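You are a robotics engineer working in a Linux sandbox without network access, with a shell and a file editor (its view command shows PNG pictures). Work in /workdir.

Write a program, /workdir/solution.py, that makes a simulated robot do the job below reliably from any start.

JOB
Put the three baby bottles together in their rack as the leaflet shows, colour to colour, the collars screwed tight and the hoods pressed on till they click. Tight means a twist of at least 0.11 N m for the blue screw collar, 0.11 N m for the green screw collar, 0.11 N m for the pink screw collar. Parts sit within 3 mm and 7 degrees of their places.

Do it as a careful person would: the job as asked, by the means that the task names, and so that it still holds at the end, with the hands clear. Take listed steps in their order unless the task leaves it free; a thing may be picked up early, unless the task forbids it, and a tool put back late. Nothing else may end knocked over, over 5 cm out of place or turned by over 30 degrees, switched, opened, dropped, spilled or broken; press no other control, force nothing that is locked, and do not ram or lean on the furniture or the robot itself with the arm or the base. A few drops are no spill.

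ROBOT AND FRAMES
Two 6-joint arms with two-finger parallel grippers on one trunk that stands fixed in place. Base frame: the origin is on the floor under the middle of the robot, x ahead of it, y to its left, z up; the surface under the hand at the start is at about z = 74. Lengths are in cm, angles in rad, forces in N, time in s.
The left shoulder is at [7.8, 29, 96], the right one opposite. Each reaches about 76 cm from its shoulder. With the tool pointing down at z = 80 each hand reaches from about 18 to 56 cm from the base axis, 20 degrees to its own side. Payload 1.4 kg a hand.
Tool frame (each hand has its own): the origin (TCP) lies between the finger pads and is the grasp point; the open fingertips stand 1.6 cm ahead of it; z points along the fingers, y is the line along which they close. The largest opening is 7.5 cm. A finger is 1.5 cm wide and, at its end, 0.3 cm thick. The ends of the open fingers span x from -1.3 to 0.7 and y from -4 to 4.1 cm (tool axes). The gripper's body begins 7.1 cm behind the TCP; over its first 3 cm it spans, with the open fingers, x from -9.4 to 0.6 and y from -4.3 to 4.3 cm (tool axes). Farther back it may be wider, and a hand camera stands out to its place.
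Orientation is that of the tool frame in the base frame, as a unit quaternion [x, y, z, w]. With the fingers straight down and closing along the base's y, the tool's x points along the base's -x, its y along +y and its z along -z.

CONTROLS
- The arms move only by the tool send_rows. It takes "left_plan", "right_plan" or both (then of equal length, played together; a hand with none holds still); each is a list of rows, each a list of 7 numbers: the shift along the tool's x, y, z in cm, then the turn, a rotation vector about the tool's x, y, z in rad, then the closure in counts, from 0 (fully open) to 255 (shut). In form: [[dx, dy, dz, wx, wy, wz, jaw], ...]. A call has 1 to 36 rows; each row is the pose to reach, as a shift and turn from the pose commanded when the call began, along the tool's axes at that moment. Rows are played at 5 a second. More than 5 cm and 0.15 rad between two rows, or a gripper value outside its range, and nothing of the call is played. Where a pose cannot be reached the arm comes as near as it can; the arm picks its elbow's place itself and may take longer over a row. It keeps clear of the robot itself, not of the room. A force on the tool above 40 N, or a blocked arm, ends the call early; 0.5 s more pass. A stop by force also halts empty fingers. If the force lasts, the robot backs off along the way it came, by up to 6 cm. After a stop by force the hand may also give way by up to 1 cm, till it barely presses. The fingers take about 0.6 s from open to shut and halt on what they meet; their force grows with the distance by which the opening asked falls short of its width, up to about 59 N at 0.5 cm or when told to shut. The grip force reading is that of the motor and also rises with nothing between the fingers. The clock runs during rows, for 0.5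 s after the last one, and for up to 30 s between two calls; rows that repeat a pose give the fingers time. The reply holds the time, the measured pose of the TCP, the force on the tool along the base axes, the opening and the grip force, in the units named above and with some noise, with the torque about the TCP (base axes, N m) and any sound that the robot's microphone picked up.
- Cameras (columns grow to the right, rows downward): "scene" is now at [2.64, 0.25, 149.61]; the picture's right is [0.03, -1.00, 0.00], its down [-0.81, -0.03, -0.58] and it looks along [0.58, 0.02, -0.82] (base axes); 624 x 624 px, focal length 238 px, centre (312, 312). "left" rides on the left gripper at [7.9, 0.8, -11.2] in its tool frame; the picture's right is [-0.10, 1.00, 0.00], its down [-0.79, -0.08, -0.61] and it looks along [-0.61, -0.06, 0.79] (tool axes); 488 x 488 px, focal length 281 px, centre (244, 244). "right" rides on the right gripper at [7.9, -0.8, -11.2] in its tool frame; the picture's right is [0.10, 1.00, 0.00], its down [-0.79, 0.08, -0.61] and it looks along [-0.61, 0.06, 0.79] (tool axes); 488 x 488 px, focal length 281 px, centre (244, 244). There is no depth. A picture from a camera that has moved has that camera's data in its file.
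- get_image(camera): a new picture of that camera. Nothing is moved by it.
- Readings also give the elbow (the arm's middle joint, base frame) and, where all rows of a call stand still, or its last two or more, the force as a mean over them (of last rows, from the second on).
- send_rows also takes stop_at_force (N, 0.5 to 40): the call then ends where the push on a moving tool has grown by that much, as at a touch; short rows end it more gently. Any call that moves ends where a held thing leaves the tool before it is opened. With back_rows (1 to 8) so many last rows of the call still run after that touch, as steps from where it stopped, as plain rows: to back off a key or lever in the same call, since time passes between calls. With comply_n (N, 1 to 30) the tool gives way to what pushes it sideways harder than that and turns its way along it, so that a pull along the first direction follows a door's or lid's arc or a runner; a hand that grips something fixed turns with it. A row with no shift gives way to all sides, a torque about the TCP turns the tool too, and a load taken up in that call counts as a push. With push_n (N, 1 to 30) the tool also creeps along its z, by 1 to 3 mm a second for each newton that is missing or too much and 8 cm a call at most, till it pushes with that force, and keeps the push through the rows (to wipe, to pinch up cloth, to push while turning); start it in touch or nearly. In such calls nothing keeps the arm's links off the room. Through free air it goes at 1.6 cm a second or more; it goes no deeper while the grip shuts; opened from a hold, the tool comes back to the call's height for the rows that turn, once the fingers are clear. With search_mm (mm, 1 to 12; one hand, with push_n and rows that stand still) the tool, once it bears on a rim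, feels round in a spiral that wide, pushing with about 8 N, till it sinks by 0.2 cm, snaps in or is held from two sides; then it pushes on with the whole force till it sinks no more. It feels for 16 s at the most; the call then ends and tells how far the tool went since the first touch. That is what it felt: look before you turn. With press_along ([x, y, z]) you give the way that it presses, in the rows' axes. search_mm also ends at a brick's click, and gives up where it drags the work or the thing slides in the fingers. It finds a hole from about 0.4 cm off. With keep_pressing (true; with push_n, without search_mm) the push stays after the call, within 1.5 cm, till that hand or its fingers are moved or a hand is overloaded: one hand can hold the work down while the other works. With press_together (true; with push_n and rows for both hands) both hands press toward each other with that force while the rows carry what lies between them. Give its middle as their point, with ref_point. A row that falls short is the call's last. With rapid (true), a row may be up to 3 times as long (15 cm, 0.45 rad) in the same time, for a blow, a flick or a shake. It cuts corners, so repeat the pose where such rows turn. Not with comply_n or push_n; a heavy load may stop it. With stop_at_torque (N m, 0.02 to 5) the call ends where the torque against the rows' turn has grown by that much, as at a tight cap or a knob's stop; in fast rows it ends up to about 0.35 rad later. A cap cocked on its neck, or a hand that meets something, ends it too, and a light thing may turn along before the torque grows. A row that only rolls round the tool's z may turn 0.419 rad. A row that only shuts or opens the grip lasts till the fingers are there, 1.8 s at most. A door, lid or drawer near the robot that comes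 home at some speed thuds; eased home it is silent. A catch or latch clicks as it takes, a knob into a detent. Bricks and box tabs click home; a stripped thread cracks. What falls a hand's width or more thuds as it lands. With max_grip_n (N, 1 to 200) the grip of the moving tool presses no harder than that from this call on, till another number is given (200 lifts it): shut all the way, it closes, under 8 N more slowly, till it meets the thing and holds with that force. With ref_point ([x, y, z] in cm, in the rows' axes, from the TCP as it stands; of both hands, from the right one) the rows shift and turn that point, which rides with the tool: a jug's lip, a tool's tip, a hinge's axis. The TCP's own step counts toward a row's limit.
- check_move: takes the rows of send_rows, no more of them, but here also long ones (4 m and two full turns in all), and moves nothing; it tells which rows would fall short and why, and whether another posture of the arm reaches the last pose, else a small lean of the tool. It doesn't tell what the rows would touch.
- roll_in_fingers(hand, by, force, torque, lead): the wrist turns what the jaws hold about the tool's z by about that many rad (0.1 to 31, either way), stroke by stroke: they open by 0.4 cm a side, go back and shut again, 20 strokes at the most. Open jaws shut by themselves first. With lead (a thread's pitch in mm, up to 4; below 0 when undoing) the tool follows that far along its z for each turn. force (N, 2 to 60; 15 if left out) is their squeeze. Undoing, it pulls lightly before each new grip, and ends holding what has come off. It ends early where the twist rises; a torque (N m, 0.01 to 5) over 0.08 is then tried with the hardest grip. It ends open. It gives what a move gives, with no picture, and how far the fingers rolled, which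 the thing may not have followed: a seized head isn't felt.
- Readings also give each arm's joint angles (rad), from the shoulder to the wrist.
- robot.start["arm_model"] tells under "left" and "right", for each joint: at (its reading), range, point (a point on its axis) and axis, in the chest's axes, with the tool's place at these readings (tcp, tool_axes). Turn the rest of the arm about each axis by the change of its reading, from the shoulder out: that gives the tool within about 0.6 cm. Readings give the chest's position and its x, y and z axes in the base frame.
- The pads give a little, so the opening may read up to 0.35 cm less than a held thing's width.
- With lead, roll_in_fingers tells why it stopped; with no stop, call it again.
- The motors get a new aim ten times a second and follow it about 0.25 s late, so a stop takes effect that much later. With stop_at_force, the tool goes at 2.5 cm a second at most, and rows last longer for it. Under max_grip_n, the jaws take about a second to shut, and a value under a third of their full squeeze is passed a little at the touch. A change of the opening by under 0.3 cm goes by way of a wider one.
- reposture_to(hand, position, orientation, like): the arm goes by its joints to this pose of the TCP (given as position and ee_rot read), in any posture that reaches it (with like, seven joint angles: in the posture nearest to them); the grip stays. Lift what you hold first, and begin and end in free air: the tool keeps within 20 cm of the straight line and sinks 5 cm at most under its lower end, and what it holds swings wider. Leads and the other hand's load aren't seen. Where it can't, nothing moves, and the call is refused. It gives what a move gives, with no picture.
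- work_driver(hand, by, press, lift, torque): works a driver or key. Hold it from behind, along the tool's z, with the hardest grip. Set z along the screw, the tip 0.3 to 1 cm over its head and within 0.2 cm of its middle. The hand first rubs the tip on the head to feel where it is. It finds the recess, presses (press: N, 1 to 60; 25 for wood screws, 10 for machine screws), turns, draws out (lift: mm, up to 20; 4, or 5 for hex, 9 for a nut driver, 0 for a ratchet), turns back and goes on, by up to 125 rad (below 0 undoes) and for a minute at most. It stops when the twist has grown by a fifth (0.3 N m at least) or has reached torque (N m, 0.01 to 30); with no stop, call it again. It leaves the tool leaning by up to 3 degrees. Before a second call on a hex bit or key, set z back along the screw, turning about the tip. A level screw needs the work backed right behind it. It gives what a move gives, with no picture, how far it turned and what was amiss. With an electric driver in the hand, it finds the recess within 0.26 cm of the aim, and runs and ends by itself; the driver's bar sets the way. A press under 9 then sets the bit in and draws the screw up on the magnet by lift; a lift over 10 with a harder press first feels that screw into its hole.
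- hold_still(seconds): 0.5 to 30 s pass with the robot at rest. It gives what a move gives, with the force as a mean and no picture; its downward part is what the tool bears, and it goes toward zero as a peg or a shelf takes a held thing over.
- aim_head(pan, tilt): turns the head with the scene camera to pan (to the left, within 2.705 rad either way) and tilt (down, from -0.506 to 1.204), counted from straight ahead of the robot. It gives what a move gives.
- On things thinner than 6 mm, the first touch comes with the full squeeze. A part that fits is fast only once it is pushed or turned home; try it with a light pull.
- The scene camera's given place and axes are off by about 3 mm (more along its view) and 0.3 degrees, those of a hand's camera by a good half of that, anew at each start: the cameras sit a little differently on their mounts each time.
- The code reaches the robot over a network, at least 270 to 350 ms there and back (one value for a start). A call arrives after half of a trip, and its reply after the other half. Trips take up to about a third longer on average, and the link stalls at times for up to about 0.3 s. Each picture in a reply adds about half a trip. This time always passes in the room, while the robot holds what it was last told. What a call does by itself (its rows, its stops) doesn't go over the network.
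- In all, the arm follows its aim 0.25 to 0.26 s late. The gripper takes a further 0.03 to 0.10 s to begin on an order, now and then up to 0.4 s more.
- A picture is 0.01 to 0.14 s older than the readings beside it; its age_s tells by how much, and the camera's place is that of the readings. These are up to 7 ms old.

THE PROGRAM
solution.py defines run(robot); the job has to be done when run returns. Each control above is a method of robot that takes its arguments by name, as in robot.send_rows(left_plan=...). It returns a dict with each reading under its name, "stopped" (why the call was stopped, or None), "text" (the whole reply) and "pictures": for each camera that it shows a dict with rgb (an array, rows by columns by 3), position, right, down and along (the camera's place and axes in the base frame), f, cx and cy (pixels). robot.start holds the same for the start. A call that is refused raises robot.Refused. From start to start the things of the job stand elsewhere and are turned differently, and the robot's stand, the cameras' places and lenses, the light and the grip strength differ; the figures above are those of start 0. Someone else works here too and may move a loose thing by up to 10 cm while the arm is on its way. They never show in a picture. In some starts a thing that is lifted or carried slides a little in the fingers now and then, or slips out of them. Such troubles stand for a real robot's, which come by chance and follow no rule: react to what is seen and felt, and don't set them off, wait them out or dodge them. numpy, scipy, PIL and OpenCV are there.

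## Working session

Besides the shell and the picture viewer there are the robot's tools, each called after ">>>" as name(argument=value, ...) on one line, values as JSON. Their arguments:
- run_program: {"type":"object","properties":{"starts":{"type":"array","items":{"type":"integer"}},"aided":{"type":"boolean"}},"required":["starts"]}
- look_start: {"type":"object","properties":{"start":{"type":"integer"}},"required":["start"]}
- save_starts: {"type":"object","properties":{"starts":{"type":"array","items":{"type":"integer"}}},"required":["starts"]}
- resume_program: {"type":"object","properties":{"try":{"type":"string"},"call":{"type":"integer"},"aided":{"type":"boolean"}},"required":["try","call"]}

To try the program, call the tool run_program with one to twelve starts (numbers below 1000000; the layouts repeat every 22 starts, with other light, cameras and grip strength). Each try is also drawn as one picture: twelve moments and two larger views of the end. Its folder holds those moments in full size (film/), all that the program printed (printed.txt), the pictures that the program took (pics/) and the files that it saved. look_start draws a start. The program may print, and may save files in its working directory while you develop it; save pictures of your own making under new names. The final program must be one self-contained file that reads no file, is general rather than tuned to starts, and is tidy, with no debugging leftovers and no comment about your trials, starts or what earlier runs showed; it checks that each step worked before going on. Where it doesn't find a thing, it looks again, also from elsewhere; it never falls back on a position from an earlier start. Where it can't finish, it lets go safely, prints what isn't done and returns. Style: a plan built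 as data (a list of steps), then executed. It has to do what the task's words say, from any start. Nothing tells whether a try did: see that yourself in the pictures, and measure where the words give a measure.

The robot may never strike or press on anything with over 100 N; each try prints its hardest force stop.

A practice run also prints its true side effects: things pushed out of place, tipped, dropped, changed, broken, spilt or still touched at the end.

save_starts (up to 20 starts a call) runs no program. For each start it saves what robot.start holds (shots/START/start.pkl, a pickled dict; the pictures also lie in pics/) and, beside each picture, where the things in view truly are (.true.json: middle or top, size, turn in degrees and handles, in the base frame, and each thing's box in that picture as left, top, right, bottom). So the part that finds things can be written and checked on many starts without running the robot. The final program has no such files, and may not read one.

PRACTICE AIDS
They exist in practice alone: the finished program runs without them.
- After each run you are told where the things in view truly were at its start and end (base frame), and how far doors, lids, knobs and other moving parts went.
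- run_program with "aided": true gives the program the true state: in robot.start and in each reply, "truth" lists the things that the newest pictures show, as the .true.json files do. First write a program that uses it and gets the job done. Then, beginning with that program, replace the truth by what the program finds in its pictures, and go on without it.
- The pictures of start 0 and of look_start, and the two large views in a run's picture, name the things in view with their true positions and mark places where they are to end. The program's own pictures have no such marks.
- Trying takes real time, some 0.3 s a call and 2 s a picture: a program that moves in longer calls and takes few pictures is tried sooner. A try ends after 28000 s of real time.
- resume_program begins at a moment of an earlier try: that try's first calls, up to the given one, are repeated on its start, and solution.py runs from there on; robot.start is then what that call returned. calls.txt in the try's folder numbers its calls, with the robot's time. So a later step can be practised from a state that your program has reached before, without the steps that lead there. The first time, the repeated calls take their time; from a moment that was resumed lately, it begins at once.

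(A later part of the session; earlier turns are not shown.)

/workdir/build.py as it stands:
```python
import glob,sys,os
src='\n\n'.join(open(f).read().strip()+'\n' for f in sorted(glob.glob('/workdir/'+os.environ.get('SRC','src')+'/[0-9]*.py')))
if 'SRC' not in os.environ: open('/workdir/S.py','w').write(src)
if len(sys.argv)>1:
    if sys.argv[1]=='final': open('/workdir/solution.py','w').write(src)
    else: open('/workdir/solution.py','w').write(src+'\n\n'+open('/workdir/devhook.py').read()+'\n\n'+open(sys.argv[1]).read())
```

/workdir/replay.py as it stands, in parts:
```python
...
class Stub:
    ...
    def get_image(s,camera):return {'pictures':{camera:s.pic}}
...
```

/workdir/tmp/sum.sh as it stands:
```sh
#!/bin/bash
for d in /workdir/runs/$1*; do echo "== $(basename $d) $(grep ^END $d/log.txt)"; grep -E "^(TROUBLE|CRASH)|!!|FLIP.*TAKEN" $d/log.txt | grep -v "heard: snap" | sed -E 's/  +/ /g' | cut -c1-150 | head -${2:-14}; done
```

View /workdir/tmp/m1.png

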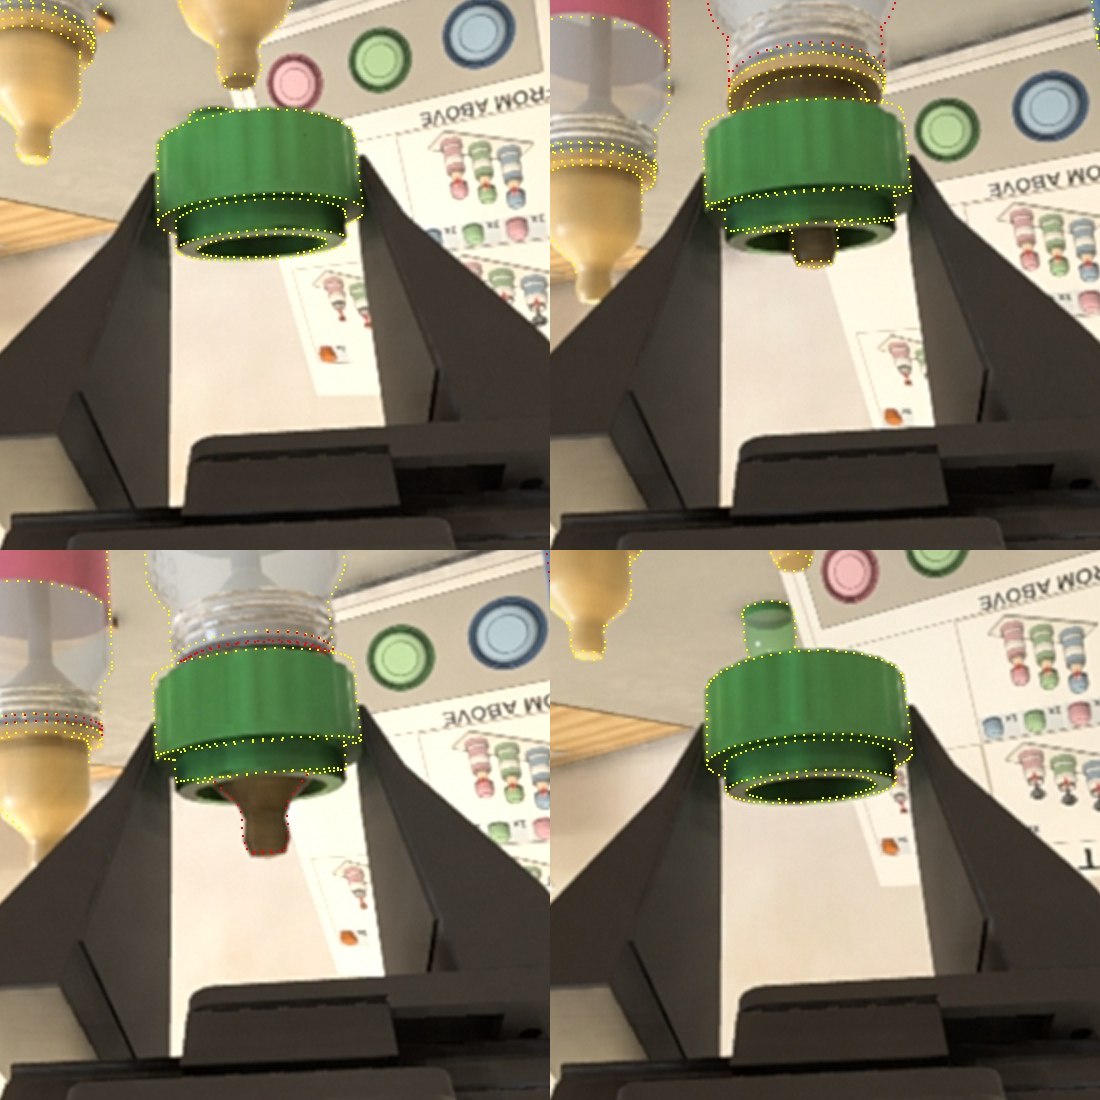

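```bash
cd /workdir && L=runs/058_start225/log.txt; grep -nE "STEP (seat hood|screw)|DIP|dipped|ENTER|PICK|SET_|TROUBLE" $L | awk -F: '$1>940' | cut -c1-150 | head -48; python3 - <<'EOF'
import cv2, numpy as np, glob
ims=[cv2.imread(f'runs/058_start225/snap/{n:04d}.jpg')[130:730,200:800] for n in (889,901)]
cv2.imwrite('tmp/m1.png',np.hstack(ims))
EOF
```

```text
953:   DIP [0.75 1.27 1.8 ] offset [0.34 0.26 1.6 ]
957:   dipped [0.32 0.15 0.78]
974:   DIP [0.9  1.42 1.95] offset [-0.14 -0.11  1.75]
977:   dipped [-0.18 -0.16  0.96]
998:   DIP [0.63 1.16 1.68] offset [0.07 0.07 1.48]
1001:   dipped [0.02 0.04 0.99]
1022:   DIP [0.64 1.16 1.69] offset [0.25 0.22 1.49]
1026:   dipped [0.2  0.15 0.75]
1046:   DIP [1.03 1.55 2.08] offset [-0.07 -0.09  1.88]
1049:   dipped [-0.14 -0.18  0.97]
1061:   ENTER blue hood False
1065:TROUBLE seat hood blue the blue hood does not go into its seat
1072:SET_DOWN blue hood [52.12  2.48 95.81] t2 right lean 45 w4.79 d0 final False fall 0.05 rest [38.83  2.44 74.  ] t0
1079:STEP seat hood blue #915 t=1729.6 cpu=214
1080:PICK blue hood [38.83  2.44 76.4 ] t0 left lean 30 w4.93 d0 final True fall 0.00 rest [51.84  2.32 85.4 ] t0
1091:SET_IN blue hood [38.02  1.81 80.42] t0 left lean 30 w4.93 d0 final True fall 0.00 rest [51.85  2.32 85.4 ] t0
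1097:   DIP [0.66 1.19 1.71] offset [ 0.15 -0.15  1.51]
1101:   dipped [-0.03 -0.03  0.19]
1104:   ENTER blue hood True
1108:STEP seat hood green #939 t=1768.6 cpu=216
1138:PICK green hood [ 67.17 -50.61  76.42] t1 right lean 48 w4.85 d2 final True fall 0.00 rest [51.85 -7.01 85.34] t0
1151:SET_IN green hood [ 66.97 -50.55  80.04] t1 right lean 47 w4.90 d2 final True fall 0.00 rest [51.85 -7.01 85.34] t0
1156:   DIP [0.88 1.41 1.93] offset [0.13 0.04 1.73]
1160:   dipped [-0.01 -0.03  0.23]
1163:   ENTER green hood True
```

View /workdir/tmp/m1.png

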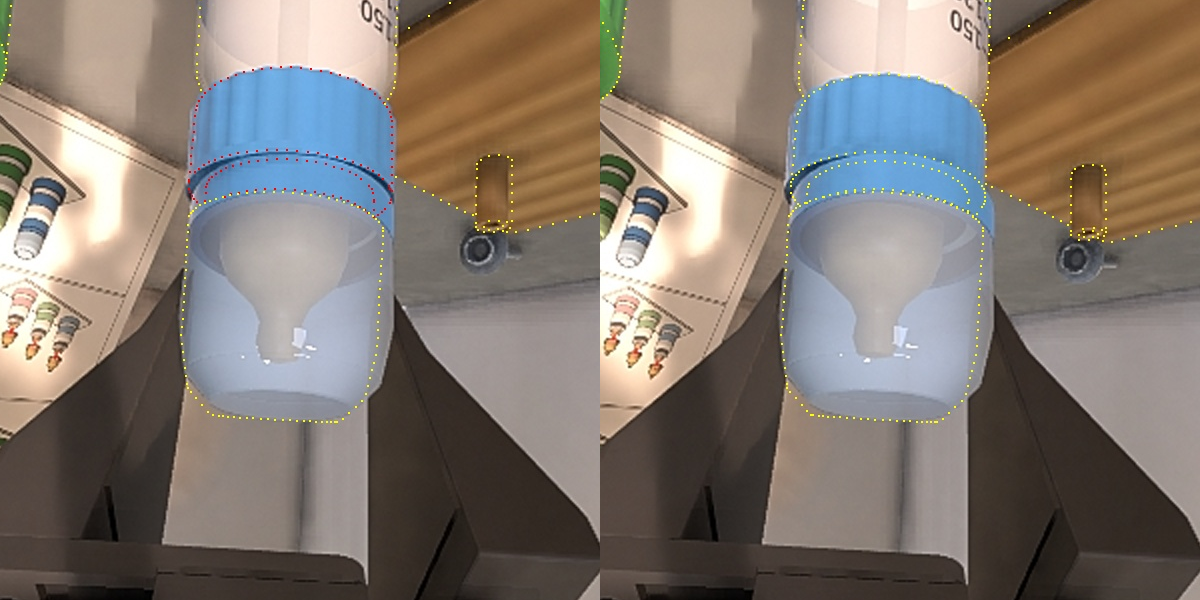

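```bash
cd /workdir && python3 build.py tmp/none.py && (nohup bash -c 'for i in $(seq 1 150); do free -m | awk "/Mem/{print \$3,\$7}"; sleep 20; done' > tmp/mem.txt 2>&1 &)
```

```text
(no output)
```

>>> run_program(starts=[242,224,229,230,233,235,237,239,240,241])

```text
start 242: the program ran to its end; ended at 1440 s after 795 calls; force stops 0; side effects: none; picture: runs/059_start242/film.png
truly, at the start (base frame, cm): blue baby bottle middle [49.2, 46.8, 78.9], turned -101.0 degrees; vent tube middle [47.9, 34.0, 76.1], turned 148.0 degrees; vent insert middle [42.9, 20.3, 75.7], turned 146.0 degrees; bottle teat middle [45.8, -20.5, 77.1], turned -33.0 degrees; green baby bottle middle [76.5, 29.5, 78.9], turned -33.0 degrees; vent tube middle [36.0, 36.6, 76.0], turned 159.0 degrees; vent insert middle [35.5, 19.9, 75.7], turned 39.0 degrees; bottle teat middle [36.2, -40.1, 77.1], turned 78.0 degrees; pink baby bottle middle [37.7, -3.5, 78.9], turned -147.0 degrees; vent tube middle [33.4, 42.5, 75.3], turned 111.0 degrees; vent insert middle [53.8, 26.1, 75.7], turned 56.0 degrees; bottle teat middle [62.0, -7.3, 76.3], turned 125.0 degrees; blue screw collar middle [45.6, -51.4, 75.3], turned 6.0 degrees; blue teat hood middle [45.3, -41.1, 77.2], turned -123.0 degrees; green screw collar middle [46.6, -31.8, 76.1], turned 138.0 degrees; green teat hood middle [62.2, -35.2, 77.2], turned -79.0 degrees
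truly, at the end (base frame, cm): blue baby bottle middle [51.6, 7.2, 79.7], turned -6.0 degrees; green baby bottle middle [51.4, -2.0, 79.7], turned 170.0 degrees; vent tube middle [51.5, -2.1, 81.3], turned -110.0 degrees; pink baby bottle middle [51.3, -11.3, 79.7], turned -22.0 degrees; vent tube middle [51.3, -11.3, 81.3], turned -175.0 degrees; blue screw collar middle [51.6, 7.2, 84.8], turned -152.0 degrees; blue teat hood middle [51.6, 7.2, 87.8], turned -70.0 degrees; green screw collar middle [51.4, -2.0, 84.8], turned 21.0 degrees; green teat hood middle [51.4, -2.0, 87.8], turned -46.0 degrees; pink screw collar middle [51.3, -11.3, 84.8], turned -162.0 degrees; pink teat hood middle [51.3, -11.3, 87.8], turned -39.0 degrees; bottle board middle [46.8, 27.3, 76.4], turned -89.0 degrees

start 224: the program ran to its end; ended at 1370 s after 742 calls; force stops 0; side effects: none; picture: runs/059_start224/film.png
truly, at the start (base frame, cm): blue baby bottle middle [37.3, 41.9, 79.7], turned 110.0 degrees; vent tube middle [34.4, 18.0, 75.7], turned -152.0 degrees; vent insert middle [50.2, 54.9, 74.9], turned 37.0 degrees; bottle teat middle [29.3, -11.3, 76.7], turned 102.0 degrees; green baby bottle middle [29.1, 40.4, 79.7], turned -159.0 degrees; vent tube middle [30.1, 25.6, 75.7], turned -100.0 degrees; vent insert middle [38.0, 50.3, 74.9], turned -17.0 degrees; bottle teat middle [54.1, -15.8, 77.1], turned 160.0 degrees; vent tube middle [43.4, 28.6, 76.1], turned -46.0 degrees; vent insert middle [28.7, 8.4, 74.9], turned 113.0 degrees; bottle teat middle [56.3, 5.2, 76.3], turned -23.0 degrees; blue screw collar middle [61.9, -47.4, 75.3], turned -83.0 degrees; blue teat hood middle [52.5, -24.4, 77.2], turned -3.0 degrees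; green screw collar middle [35.8, -26.3, 76.1], turned 94.0 degrees; green teat hood middle [39.9, -33.6, 77.2], turned 105.0 degrees; pink screw collar middle [33.4, -3.4, 75.3], turned -178.0 degrees
truly, at the end (base frame, cm): blue baby bottle middle [46.2, 12.0, 79.7], turned 178.0 degrees; green baby bottle middle [46.3, 2.9, 79.7], turned -77.0 degrees; vent tube middle [46.3, 2.9, 81.3], turned -155.0 degrees; pink baby bottle middle [46.2, -6.3, 79.7], turned -37.0 degrees; vent tube middle [46.2, -6.3, 81.3], turned -179.0 degrees; blue screw collar middle [46.2, 12.0, 84.8], turned 131.0 degrees; blue teat hood middle [46.2, 12.0, 87.8], turned 29.0 degrees; green screw collar middle [46.3, 2.9, 84.8], turned -93.0 degrees; green teat hood middle [46.3, 2.9, 87.8], turned 147.0 degrees; pink screw collar middle [46.2, -6.3, 84.8], turned -48.0 degrees; pink teat hood middle [46.2, -6.3, 87.8], turned 137.0 degrees; bottle board middle [43.4, 33.3, 76.4], turned -90.0 degrees; teat board middle [41.9, -26.1, 74.4], turned -92.0 degrees

start 229: the program ran to its end; ended at 1233 s after 683 calls; force stops 0; side effects: none; picture: runs/059_start229/film.png
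truly, at the start (base frame, cm): blue baby bottle middle [77.1, 18.5, 78.9], turned -32.0 degrees; vent tube middle [36.9, -15.5, 75.3], turned -131.0 degrees; vent insert middle [38.5, 1.1, 75.7], turned 158.0 degrees; bottle teat middle [60.5, -26.1, 76.3], turned 10.0 degrees; green baby bottle middle [58.3, 2.2, 79.7], turned 3.0 degrees; vent tube middle [60.7, -13.5, 75.3], turned -21.0 degrees; vent insert middle [52.0, 2.2, 75.7], turned -74.0 degrees; bottle teat middle [63.4, -64.4, 76.3], turned 2.0 degrees; pink baby bottle middle [34.5, -5.7, 78.9], turned -159.0 degrees; vent tube middle [44.7, 27.2, 75.6], turned 134.0 degrees; vent insert middle [66.7, 31.7, 74.9], turned 60.0 degrees; bottle teat middle [42.4, -38.0, 77.1], turned -54.0 degrees; blue screw collar middle [40.6, -65.2, 75.3], turned 28.0 degrees; blue teat hood middle [41.3, -53.4, 77.2], turned 176.0 degrees; green screw collar middle [32.5, -23.5, 75.3], turned 13.0 degrees; green teat hood middle [57.0, -41.6, 77.2], turned -130.0 degrees
truly, at the end (base frame, cm): blue baby bottle middle [51.4, -7.8, 79.7], turned 85.0 degrees; vent tube middle [51.3, -17.0, 81.3], turned -124.0 degrees; bottle teat middle [51.4, -7.8, 87.1], turned 162.0 degrees; green baby bottle middle [51.3, -17.1, 79.7], turned 134.0 degrees; vent tube middle [51.3, -26.2, 81.3], turned -29.0 degrees; bottle teat middle [51.3, -26.3, 87.1], turned 179.0 degrees; pink baby bottle middle [51.2, -26.2, 79.7], turned -52.0 degrees; vent tube middle [51.5, -7.8, 81.3], turned -166.0 degrees; vent insert middle [51.4, -7.9, 85.8], turned 172.0 degrees; bottle teat middle [51.3, -17.0, 87.1], turned 115.0 degrees; blue screw collar middle [51.4, -7.8, 84.8], turned -113.0 degrees; blue teat hood middle [51.4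, -7.8, 87.8], turned -120.0 degrees; green screw collar middle [51.3, -17.1, 84.8], turned 164.0 degrees; green teat hood middle [51.3, -17.1, 87.8], turned -97.0 degrees; pink screw collar middle [51.2, -26.2, 84.8], turned 89.0 degrees; pink teat hood middle [51.2, -26.2, 87.8], turned -110.0 degrees

start 230: the program ran to its end; ended at 2008 s after 1048 calls; force stops 0; side effects: none; picture: runs/059_start230/film.png
truly, at the start (base frame, cm): blue baby bottle middle [56.3, 46.7, 78.9], turned -44.0 degrees; vent tube middle [55.5, 28.5, 75.7], turned -68.0 degrees; vent insert middle [43.1, 23.4, 75.7], turned 99.0 degrees; bottle teat middle [25.4, -12.9, 76.3], turned 53.0 degrees; green baby bottle middle [49.8, 19.9, 79.7], turned 12.0 degrees; vent tube middle [26.2, 21.3, 76.0], turned -65.0 degrees; vent insert middle [62.9, 30.7, 74.9], turned -14.0 degrees; bottle teat middle [28.0, -33.0, 77.1], turned -121.0 degrees; pink baby bottle middle [28.6, 31.5, 79.7], turned -105.0 degrees; vent tube middle [28.0, 10.4, 75.3], turned 171.0 degrees; vent insert middle [29.3, 3.2, 74.9], turned 11.0 degrees; bottle teat middle [60.8, -31.7, 76.3], turned -71.0 degrees; blue screw collar middle [55.6, -50.2, 75.3], turned -72.0 degrees; blue teat hood middle [49.0, -34.4, 77.2], turned -3.0 degrees; green screw collar middle [30.7, -5.0, 75.3], turned 155.0 degrees; green teat hood middle [48.0, -25.1, 77.2], turned -7.0 degrees
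truly, at the end (base frame, cm): blue baby bottle middle [41.1, 7.0, 79.7], turned 42.0 degrees; vent tube middle [39.6, -17.4, 77.2], turned 51.0 degrees; green baby bottle middle [41.1, -2.3, 79.7], turned 136.0 degrees; pink baby bottle middle [38.4, -16.4, 77.3], turned 48.0 degrees; vent tube middle [41.2, -2.2, 81.3], turned -98.0 degrees; bottle teat middle [44.0, -21.3, 77.1], turned -130.0 degrees; blue screw collar middle [41.1, 7.0, 84.8], turned 135.0 degrees; blue teat hood middle [41.1, 7.0, 87.8], turned 49.0 degrees; green screw collar middle [41.1, -2.3, 84.8], turned -110.0 degrees; green teat hood middle [41.1, -2.3, 87.8], turned 25.0 degrees; pink screw collar middle [42.2, -19.7, 77.2], turned -131.0 degrees; pink teat hood middle [41.0, -11.3, 77.2], turned 90.0 degrees; bottle board middle [38.4, 28.3, 76.4], turned -90.0 degrees; teat board middle [38.4, -32.7, 74.4], turned -90.0 degrees
seat hood (pink): the pink hood does not go into its seat
seat hood (pink): the pink hood did not stay in its seat
seat hood (pink): no hood was found for the pink bottle
seat hood (pink): no hood was found for the pink bottle
seat hood (pink): no hood was found for the pink bottle
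seat hood (pink): no hood was found for the pink bottle
not done: seat hood (pink)
not done: press hood (pink)

start 233: the program ran to its end; ended at 1396 s after 767 calls; force stops 0; side effects: none; picture: runs/059_start233/film.png
truly, at the start (base frame, cm): blue baby bottle middle [49.5, 19.0, 79.7], turned 10.0 degrees; vent tube middle [60.1, 13.9, 75.7], turned 32.0 degrees; vent insert middle [60.9, 35.3, 75.7], turned 101.0 degrees; bottle teat middle [64.5, -28.0, 76.9], turned -143.0 degrees; green baby bottle middle [44.6, 48.7, 78.9], turned -168.0 degrees; vent tube middle [42.7, 28.4, 76.1], turned -26.0 degrees; vent insert middle [40.2, -9.0, 74.9], turned 11.0 degrees; bottle teat middle [47.8, -47.1, 76.7], turned -92.0 degrees; pink baby bottle middle [40.2, 7.1, 78.9], turned -61.0 degrees; vent tube middle [59.3, 40.0, 75.7], turned 155.0 degrees; vent insert middle [31.2, 12.9, 74.9], turned 161.0 degrees; bottle teat middle [63.0, 2.3, 76.3], turned -161.0 degrees; blue screw collar middle [54.6, -29.6, 76.1], turned 172.0 degrees; blue teat hood middle [35.5, -39.9, 77.2], turned -33.0 degrees; green screw collar middle [31.2, -17.3, 75.3], turned 169.0 degrees; green teat hood middle [65.5, -45.3, 76.8], turned -122.0 degrees
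truly, at the end (base frame, cm): blue baby bottle middle [51.4, 7.1, 79.7], turned 168.0 degrees; vent tube middle [51.4, -11.3, 81.3], turned -156.0 degrees; bottle teat middle [51.5, 7.0, 87.1], turned 66.0 degrees; green baby bottle middle [51.4, -2.2, 79.7], turned -80.0 degrees; vent tube middle [51.4, -2.1, 81.3], turned -72.0 degrees; bottle teat middle [51.4, -2.1, 87.1], turned 163.0 degrees; pink baby bottle middle [51.3, -11.3, 79.7], turned 51.0 degrees; vent tube middle [51.5, 7.0, 81.3], turned -148.0 degrees; blue screw collar middle [51.4, 7.1, 84.8], turned 30.0 degrees; blue teat hood middle [51.4, 7.1, 87.8], turned 39.0 degrees; green screw collar middle [51.4, -2.2, 84.8], turned -46.0 degrees; green teat hood middle [51.4, -2.2, 87.8], turned -68.0 degrees; pink screw collar middle [51.3, -11.3, 84.8], turned -9.0 degrees; pink teat hood middle [51.3, -11.3, 87.8], turned -132.0 degrees

start 235: the program ran to its end; ended at 1451 s after 794 calls; force stops 0; side effects: none; picture: runs/059_start235/film.png
truly, at the start (base frame, cm): blue baby bottle middle [42.9, 41.3, 78.9], turned 114.0 degrees; vent tube middle [32.4, 24.9, 75.7], turned -22.0 degrees; vent insert middle [40.6, 26.2, 75.7], turned -88.0 degrees; bottle teat middle [40.5, -18.2, 76.3], turned -163.0 degrees; green baby bottle middle [71.7, 27.5, 76.5], turned -99.0 degrees; vent tube middle [34.2, -0.5, 75.3], turned 52.0 degrees; vent insert middle [44.1, 9.9, 74.9], turned -95.0 degrees; bottle teat middle [37.7, -8.4, 76.3], turned 178.0 degrees; pink baby bottle middle [57.8, 40.4, 78.9], turned 52.0 degrees; vent tube middle [53.0, 23.9, 76.1], turned -5.0 degrees; vent insert middle [50.8, 17.1, 75.7], turned 176.0 degrees; bottle teat middle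 [67.0, -53.6, 76.3], turned 85.0 degrees; blue screw collar middle [60.9, -27.7, 76.1], turned -76.0 degrees; blue teat hood middle [50.0, -43.4, 77.2], turned -77.0 degrees; green screw collar middle [70.9, -36.3, 75.3], turned -14.0 degrees; green teat hood middle [38.7, -50.9, 77.0], turned 13.0 degrees
truly, at the end (base frame, cm): blue baby bottle middle [51.6, 2.1, 79.7], turned -4.0 degrees; vent tube middle [51.6, 2.1, 81.3], turned -79.0 degrees; green baby bottle middle [51.4, -7.2, 79.7], turned 38.0 degrees; vent tube middle [51.3, -7.1, 81.3], turned -75.0 degrees; bottle teat middle [51.7, 2.1, 87.1], turned 110.0 degrees; pink baby bottle middle [51.4, -16.4, 79.7], turned 160.0 degrees; vent tube middle [51.5, -16.4, 81.3], turned -85.0 degrees; bottle teat middle [51.3, -7.1, 87.1], turned -54.0 degrees; blue screw collar middle [51.6, 2.1, 84.8], turned -160.0 degrees; blue teat hood middle [51.6, 2.1, 87.8], turned -17.0 degrees; green screw collar middle [51.4, -7.2, 84.8], turned -171.0 degrees; green teat hood middle [51.4, -7.2, 87.8], turned 109.0 degrees; pink screw collar middle [51.4, -16.4, 84.8], turned 89.0 degrees; pink teat hood middle [51.4, -16.4, 87.8], turned -84.0 degrees

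start 237: the program ran to its end; ended at 1335 s after 718 calls; force stops 0; side effects: none; picture: runs/059_start237/film.png
truly, at the start (base frame, cm): blue baby bottle middle [28.5, 26.9, 79.7], turned -75.0 degrees; vent tube middle [25.1, -3.6, 74.8], turned 112.0 degrees; vent insert middle [44.7, 16.1, 75.7], turned -168.0 degrees; bottle teat middle [29.3, -31.7, 77.1], turned 156.0 degrees; green baby bottle middle [69.5, 49.1, 78.9], turned -89.0 degrees; vent tube middle [33.3, 15.4, 76.1], turned -4.0 degrees; vent insert middle [38.5, 14.2, 75.7], turned -53.0 degrees; bottle teat middle [49.8, -43.0, 77.1], turned 78.0 degrees; pink baby bottle middle [33.2, 41.3, 76.5], turned 0.0 degrees; vent tube middle [47.4, 22.6, 76.1], turned 17.0 degrees; bottle teat middle [54.4, -58.2, 76.3], turned 141.0 degrees; blue screw collar middle [67.8, -49.5, 75.3], turned -22.0 degrees; blue teat hood middle [31.3, -55.0, 76.4], turned 149.0 degrees; green screw collar middle [33.8, -41.1, 76.1], turned 86.0 degrees; green teat hood middle [53.6, -31.9, 77.2], turned 152.0 degrees; pink screw collar middle [38.7, -26.0, 76.1], turned -162.0 degrees
truly, at the end (base frame, cm): blue baby bottle middle [46.4, 2.1, 79.7], turned 37.0 degrees; vent tube middle [46.3, 2.0, 81.3], turned -82.0 degrees; green baby bottle middle [46.3, -7.2, 79.7], turned -10.0 degrees; vent tube middle [46.4, -7.2, 81.3], turned 96.0 degrees; pink baby bottle middle [46.1, -16.4, 79.7], turned 75.0 degrees; vent tube middle [46.0, -16.4, 81.3], turned 144.0 degrees; blue screw collar middle [46.4, 2.1, 84.8], turned 166.0 degrees; blue teat hood middle [46.4, 2.1, 87.8], turned -127.0 degrees; green screw collar middle [46.3, -7.2, 84.8], turned -87.0 degrees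; green teat hood middle [46.3, -7.2, 87.8], turned -171.0 degrees; pink screw collar middle [46.1, -16.4, 84.8], turned -13.0 degrees; pink teat hood middle [46.1, -16.4, 87.8], turned -5.0 degrees; bottle board middle [42.0, 22.5, 76.4], turned -90.0 degrees; teat board middle [43.5, -36.7, 74.4], turned -94.0 degrees

start 239: the program ran to its end; ended at 1450 s after 790 calls; force stops 0; side effects: none; picture: runs/059_start239/film.png
truly, at the start (base frame, cm): blue baby bottle middle [40.2, 12.3, 78.9], turned 144.0 degrees; vent tube middle [39.3, 6.4, 75.3], turned 15.0 degrees; vent insert middle [61.4, 12.7, 74.9], turned -46.0 degrees; bottle teat middle [59.7, -4.6, 76.3], turned -10.0 degrees; green baby bottle middle [54.4, 43.6, 79.7], turned 24.0 degrees; vent tube middle [33.5, 42.1, 75.7], turned -37.0 degrees; vent insert middle [42.8, 19.8, 74.9], turned 76.0 degrees; bottle teat middle [37.4, -9.4, 76.3], turned -110.0 degrees; pink baby bottle middle [52.1, 52.4, 78.9], turned -30.0 degrees; vent tube middle [48.3, 20.4, 76.1], turned 168.0 degrees; vent insert middle [69.0, 58.6, 74.9], turned -170.0 degrees; bottle teat middle [61.1, 3.4, 76.3], turned -32.0 degrees; blue screw collar middle [56.1, -37.8, 76.1], turned -115.0 degrees; blue teat hood middle [79.1, -38.6, 76.4], turned 152.0 degrees; green screw collar middle [34.6, -19.6, 76.1], turned -42.0 degrees; green teat hood middle [48.4, -18.1, 77.2], turned -30.0 degrees
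truly, at the end (base frame, cm): blue baby bottle middle [51.5, 12.0, 79.7], turned -59.0 degrees; vent tube middle [51.4, 2.8, 81.3], turned -133.0 degrees; bottle teat middle [51.4, -6.4, 87.1], turned 72.0 degrees; green baby bottle middle [51.4, 2.7, 79.7], turned 166.0 degrees; vent tube middle [51.5, 12.0, 81.3], turned -60.0 degrees; bottle teat middle [51.5, 12.0, 87.1], turned 68.0 degrees; pink baby bottle middle [51.4, -6.4, 79.7], turned 37.0 degrees; vent tube middle [51.4, -6.3, 81.3], turned -143.0 degrees; bottle teat middle [51.4, 2.8, 87.1], turned -172.0 degrees; blue screw collar middle [51.5, 12.0, 84.8], turned 76.0 degrees; blue teat hood middle [51.5, 12.0, 87.8], turned -166.0 degrees; green screw collar middle [51.4, 2.7, 84.8], turned 164.0 degrees; green teat hood middle [51.4, 2.7, 87.8], turned -8.0 degrees; pink screw collar middle [51.4, -6.4, 84.8], turned 13.0 degrees; pink teat hood middle [51.4, -6.4, 87.8], turned -17.0 degrees

start 240: the program ran to its end; ended at 1437 s after 765 calls; force stops 0; side effects: none; picture: runs/059_start240/film.png
truly, at the start (base frame, cm): blue baby bottle middle [54.8, 21.8, 79.7], turned -19.0 degrees; vent tube middle [37.1, 48.7, 75.6], turned -131.0 degrees; vent insert middle [53.3, 28.3, 75.7], turned 92.0 degrees; bottle teat middle [32.1, -41.2, 76.7], turned -97.0 degrees; green baby bottle middle [42.0, 24.6, 79.7], turned 28.0 degrees; vent tube middle [40.1, 2.9, 75.3], turned 158.0 degrees; vent insert middle [48.4, 51.4, 74.9], turned -85.0 degrees; bottle teat middle [33.2, -4.7, 76.3], turned 52.0 degrees; pink baby bottle middle [71.0, 38.8, 76.5], turned -91.0 degrees; vent tube middle [35.0, 22.3, 75.7], turned -23.0 degrees; vent insert middle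 [40.2, 11.8, 74.9], turned 0.0 degrees; bottle teat middle [39.2, -35.9, 77.1], turned -47.0 degrees; blue screw collar middle [47.5, -17.7, 76.1], turned -1.0 degrees; blue teat hood middle [49.9, -38.3, 77.2], turned -134.0 degrees; green screw collar middle [62.3, -11.1, 75.3], turned -139.0 degrees; green teat hood middle [39.7, -25.8, 77.2], turned -85.0 degrees
truly, at the end (base frame, cm): blue baby bottle middle [51.5, 12.1, 79.7], turned 105.0 degrees; vent tube middle [51.3, -6.3, 81.3], turned -112.0 degrees; green baby bottle middle [51.5, 2.9, 79.7], turned 53.0 degrees; pink baby bottle middle [51.3, -6.4, 79.7], turned 132.0 degrees; vent tube middle [51.5, 2.9, 81.3], turned 120.0 degrees; blue screw collar middle [51.5, 12.1, 84.8], turned 167.0 degrees; blue teat hood middle [51.5, 12.1, 87.8], turned -83.0 degrees; green screw collar middle [51.5, 2.9, 84.8], turned -73.0 degrees; green teat hood middle [51.5, 2.9, 87.8], turned -60.0 degrees; pink screw collar middle [51.3, -6.4, 84.8], turned 23.0 degrees; pink teat hood middle [51.3, -6.4, 87.8], turned 59.0 degrees
seat collar (pink): the way is out of reach

start 241: the program ran to its end; ended at 1596 s after 859 calls; force stops 0; side effects: none; picture: runs/059_start241/film.png
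truly, at the start (base frame, cm): blue baby bottle middle [63.3, 48.7, 78.9], turned 4.0 degrees; vent tube middle [52.8, 20.0, 76.1], turned -124.0 degrees; vent insert middle [59.5, 22.2, 74.9], turned -42.0 degrees; green baby bottle middle [33.8, 15.8, 79.7], turned -120.0 degrees; vent tube middle [45.0, 35.8, 75.7], turned -67.0 degrees; vent insert middle [33.5, 27.8, 75.7], turned -105.0 degrees; bottle teat middle [41.5, -33.4, 77.1], turned 49.0 degrees; pink baby bottle middle [36.5, 47.2, 78.9], turned 130.0 degrees; vent tube middle [42.6, 19.5, 76.1], turned 78.0 degrees; vent insert middle [36.7, -1.4, 74.9], turned -98.0 degrees; bottle teat middle [56.2, -15.8, 76.3], turned -60.0 degrees; blue screw collar middle [65.7, -44.8, 75.3], turned 108.0 degrees; blue teat hood middle [31.5, -25.5, 77.2], turned 112.0 degrees; green teat hood middle [52.3, -35.0, 77.2], turned 138.0 degrees; pink screw collar middle [30.4, -7.1, 75.3], turned 156.0 degrees; bottle rack middle [46.2, -7.2, 75.4], turned -90.0 degrees
truly, at the end (base frame, cm): blue baby bottle middle [46.3, 2.0, 79.7], turned 65.0 degrees; vent tube middle [46.1, -16.5, 81.3], turned -101.0 degrees; bottle teat middle [46.4, -7.3, 87.1], turned -38.0 degrees; green baby bottle middle [46.3, -7.3, 79.7], turned -16.0 degrees; vent tube middle [46.4, 2.0, 81.3], turned -84.0 degrees; pink baby bottle middle [46.1, -16.5, 79.7], turned -167.0 degrees; vent tube middle [46.3, -7.2, 81.3], turned -152.0 degrees; bottle teat middle [46.4, 2.0, 87.1], turned 84.0 degrees; blue screw collar middle [46.3, 2.0, 84.8], turned -61.0 degrees; blue teat hood middle [46.3, 2.0, 87.8], turned 114.0 degrees; green screw collar middle [46.3, -7.3, 84.8], turned -8.0 degrees; green teat hood middle [46.3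, -7.3, 87.8], turned 174.0 degrees; pink screw collar middle [46.1, -16.5, 84.8], turned -83.0 degrees; pink teat hood middle [46.1, -16.5, 87.8], turned -161.0 degrees; teat board middle [42.8, -37.3, 74.4], turned -91.0 degrees; bottle board middle [43.4, 23.3, 76.4], turned -90.0 degrees
seat insert (green): the insert does not go into its seat
seat teat (green): the right arm was stopped: stopped in row 1 (right hand): the held thing left the tool; the commanded pose is now the measured one
```

```bash
cd /workdir && bash tmp/sum.sh 059 8; sort -n tmp/mem.txt | tail -1
```

```text
== 059_start224 END t=1370.1 cpu=127 MB 269
== 059_start229 END t=1233.2 cpu=76 MB 262
== 059_start230 END t=2008.1 cpu=215 MB 374
TROUBLE seat hood pink the pink hood does not go into its seat
TROUBLE seat hood pink the pink hood did not stay in its seat
TROUBLE seat hood pink no hood was found for the pink bottle
TROUBLE seat hood pink no hood was found for the pink bottle
TROUBLE seat hood pink no hood was found for the pink bottle
TROUBLE seat hood pink no hood was found for the pink bottle
== 059_start233 END t=1396.0 cpu=103 MB 275
== 059_start235 END t=1450.4 cpu=101 MB 274
== 059_start237 END t=1334.9 cpu=95 MB 260
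== 059_start239 END t=1449.9 cpu=113 MB 270
== 059_start240 END t=1436.5 cpu=99 MB 296
TROUBLE seat collar pink the way is out of reach
== 059_start241 END t=1596.2 cpu=125 MB 274
TROUBLE seat insert green the insert does not go into its seat
 #452 t=792.8 !! stopped in row 1 (right hand): the held thing left the tool; the commanded pose is now the measured one stopped in row 1 (right hand)
TROUBLE seat teat green the right arm was stopped: stopped in row 1 (right hand): the held thing left the tool; the commanded pose is now the measured
== 059_start242 END t=1440.0 cpu=108 MB 262
 second guess FLIP green bottle 0.51 -> 0.72 TAKEN
 second guess FLIP green bottle 0.61 -> 0.77 TAKEN
 second guess FLIP green bottle 0.45 -> 0.90 TAKEN
2701 1286
```

```bash
cd /workdir && L=runs/059_start230/log.txt; grep -nE "^(STEP|TROUBLE)" $L | sed -n '13,40p' | cut -c1-120
```

```text
386:STEP seat teat green #322 t=576.5 cpu=85
418:STEP seat teat pink #347 t=620.6 cpu=87
451:STEP seat collar blue #372 t=661.3 cpu=90
488:STEP seat collar green #401 t=708.2 cpu=93
521:STEP seat collar pink #427 t=750.0 cpu=95
555:STEP screw collar blue #454 t=794.2 cpu=98
590:STEP screw collar green #512 t=936.1 cpu=100
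626:STEP screw collar pink #571 t=1080.5 cpu=102
660:STEP seat hood blue #628 t=1215.0 cpu=105
690:STEP seat hood green #652 t=1253.3 cpu=107
722:STEP seat hood pink #679 t=1294.2 cpu=109
869:TROUBLE seat hood pink the pink hood does not go into its seat
871:STEP free_hands #774 t=1438.5 cpu=118
883:STEP seat hood pink #783 t=1459.9 cpu=122
931:TROUBLE seat hood pink the pink hood did not stay in its seat
933:STEP free_hands #815 t=1509.6 cpu=129
934:STEP seat hood pink #815 t=1509.6 cpu=129
1010:TROUBLE seat hood pink no hood was found for the pink bottle
1012:STEP free_hands #879 t=1640.8 cpu=157
1014:STEP seat hood pink #880 t=1650.7 cpu=157
1067:TROUBLE seat hood pink no hood was found for the pink bottle
1069:STEP free_hands #930 t=1748.8 cpu=176
1071:STEP seat hood pink #931 t=1758.7 cpu=176
1125:TROUBLE seat hood pink no hood was found for the pink bottle
1127:STEP free_hands #981 t=1857.3 cpu=195
1129:STEP seat hood pink #982 t=1866.9 cpu=195
1182:TROUBLE seat hood pink no hood was found for the pink bottle
1184:STEP free_hands #1032 t=1964.4 cpu=214
```

View /workdir/runs/059_start230/film.png

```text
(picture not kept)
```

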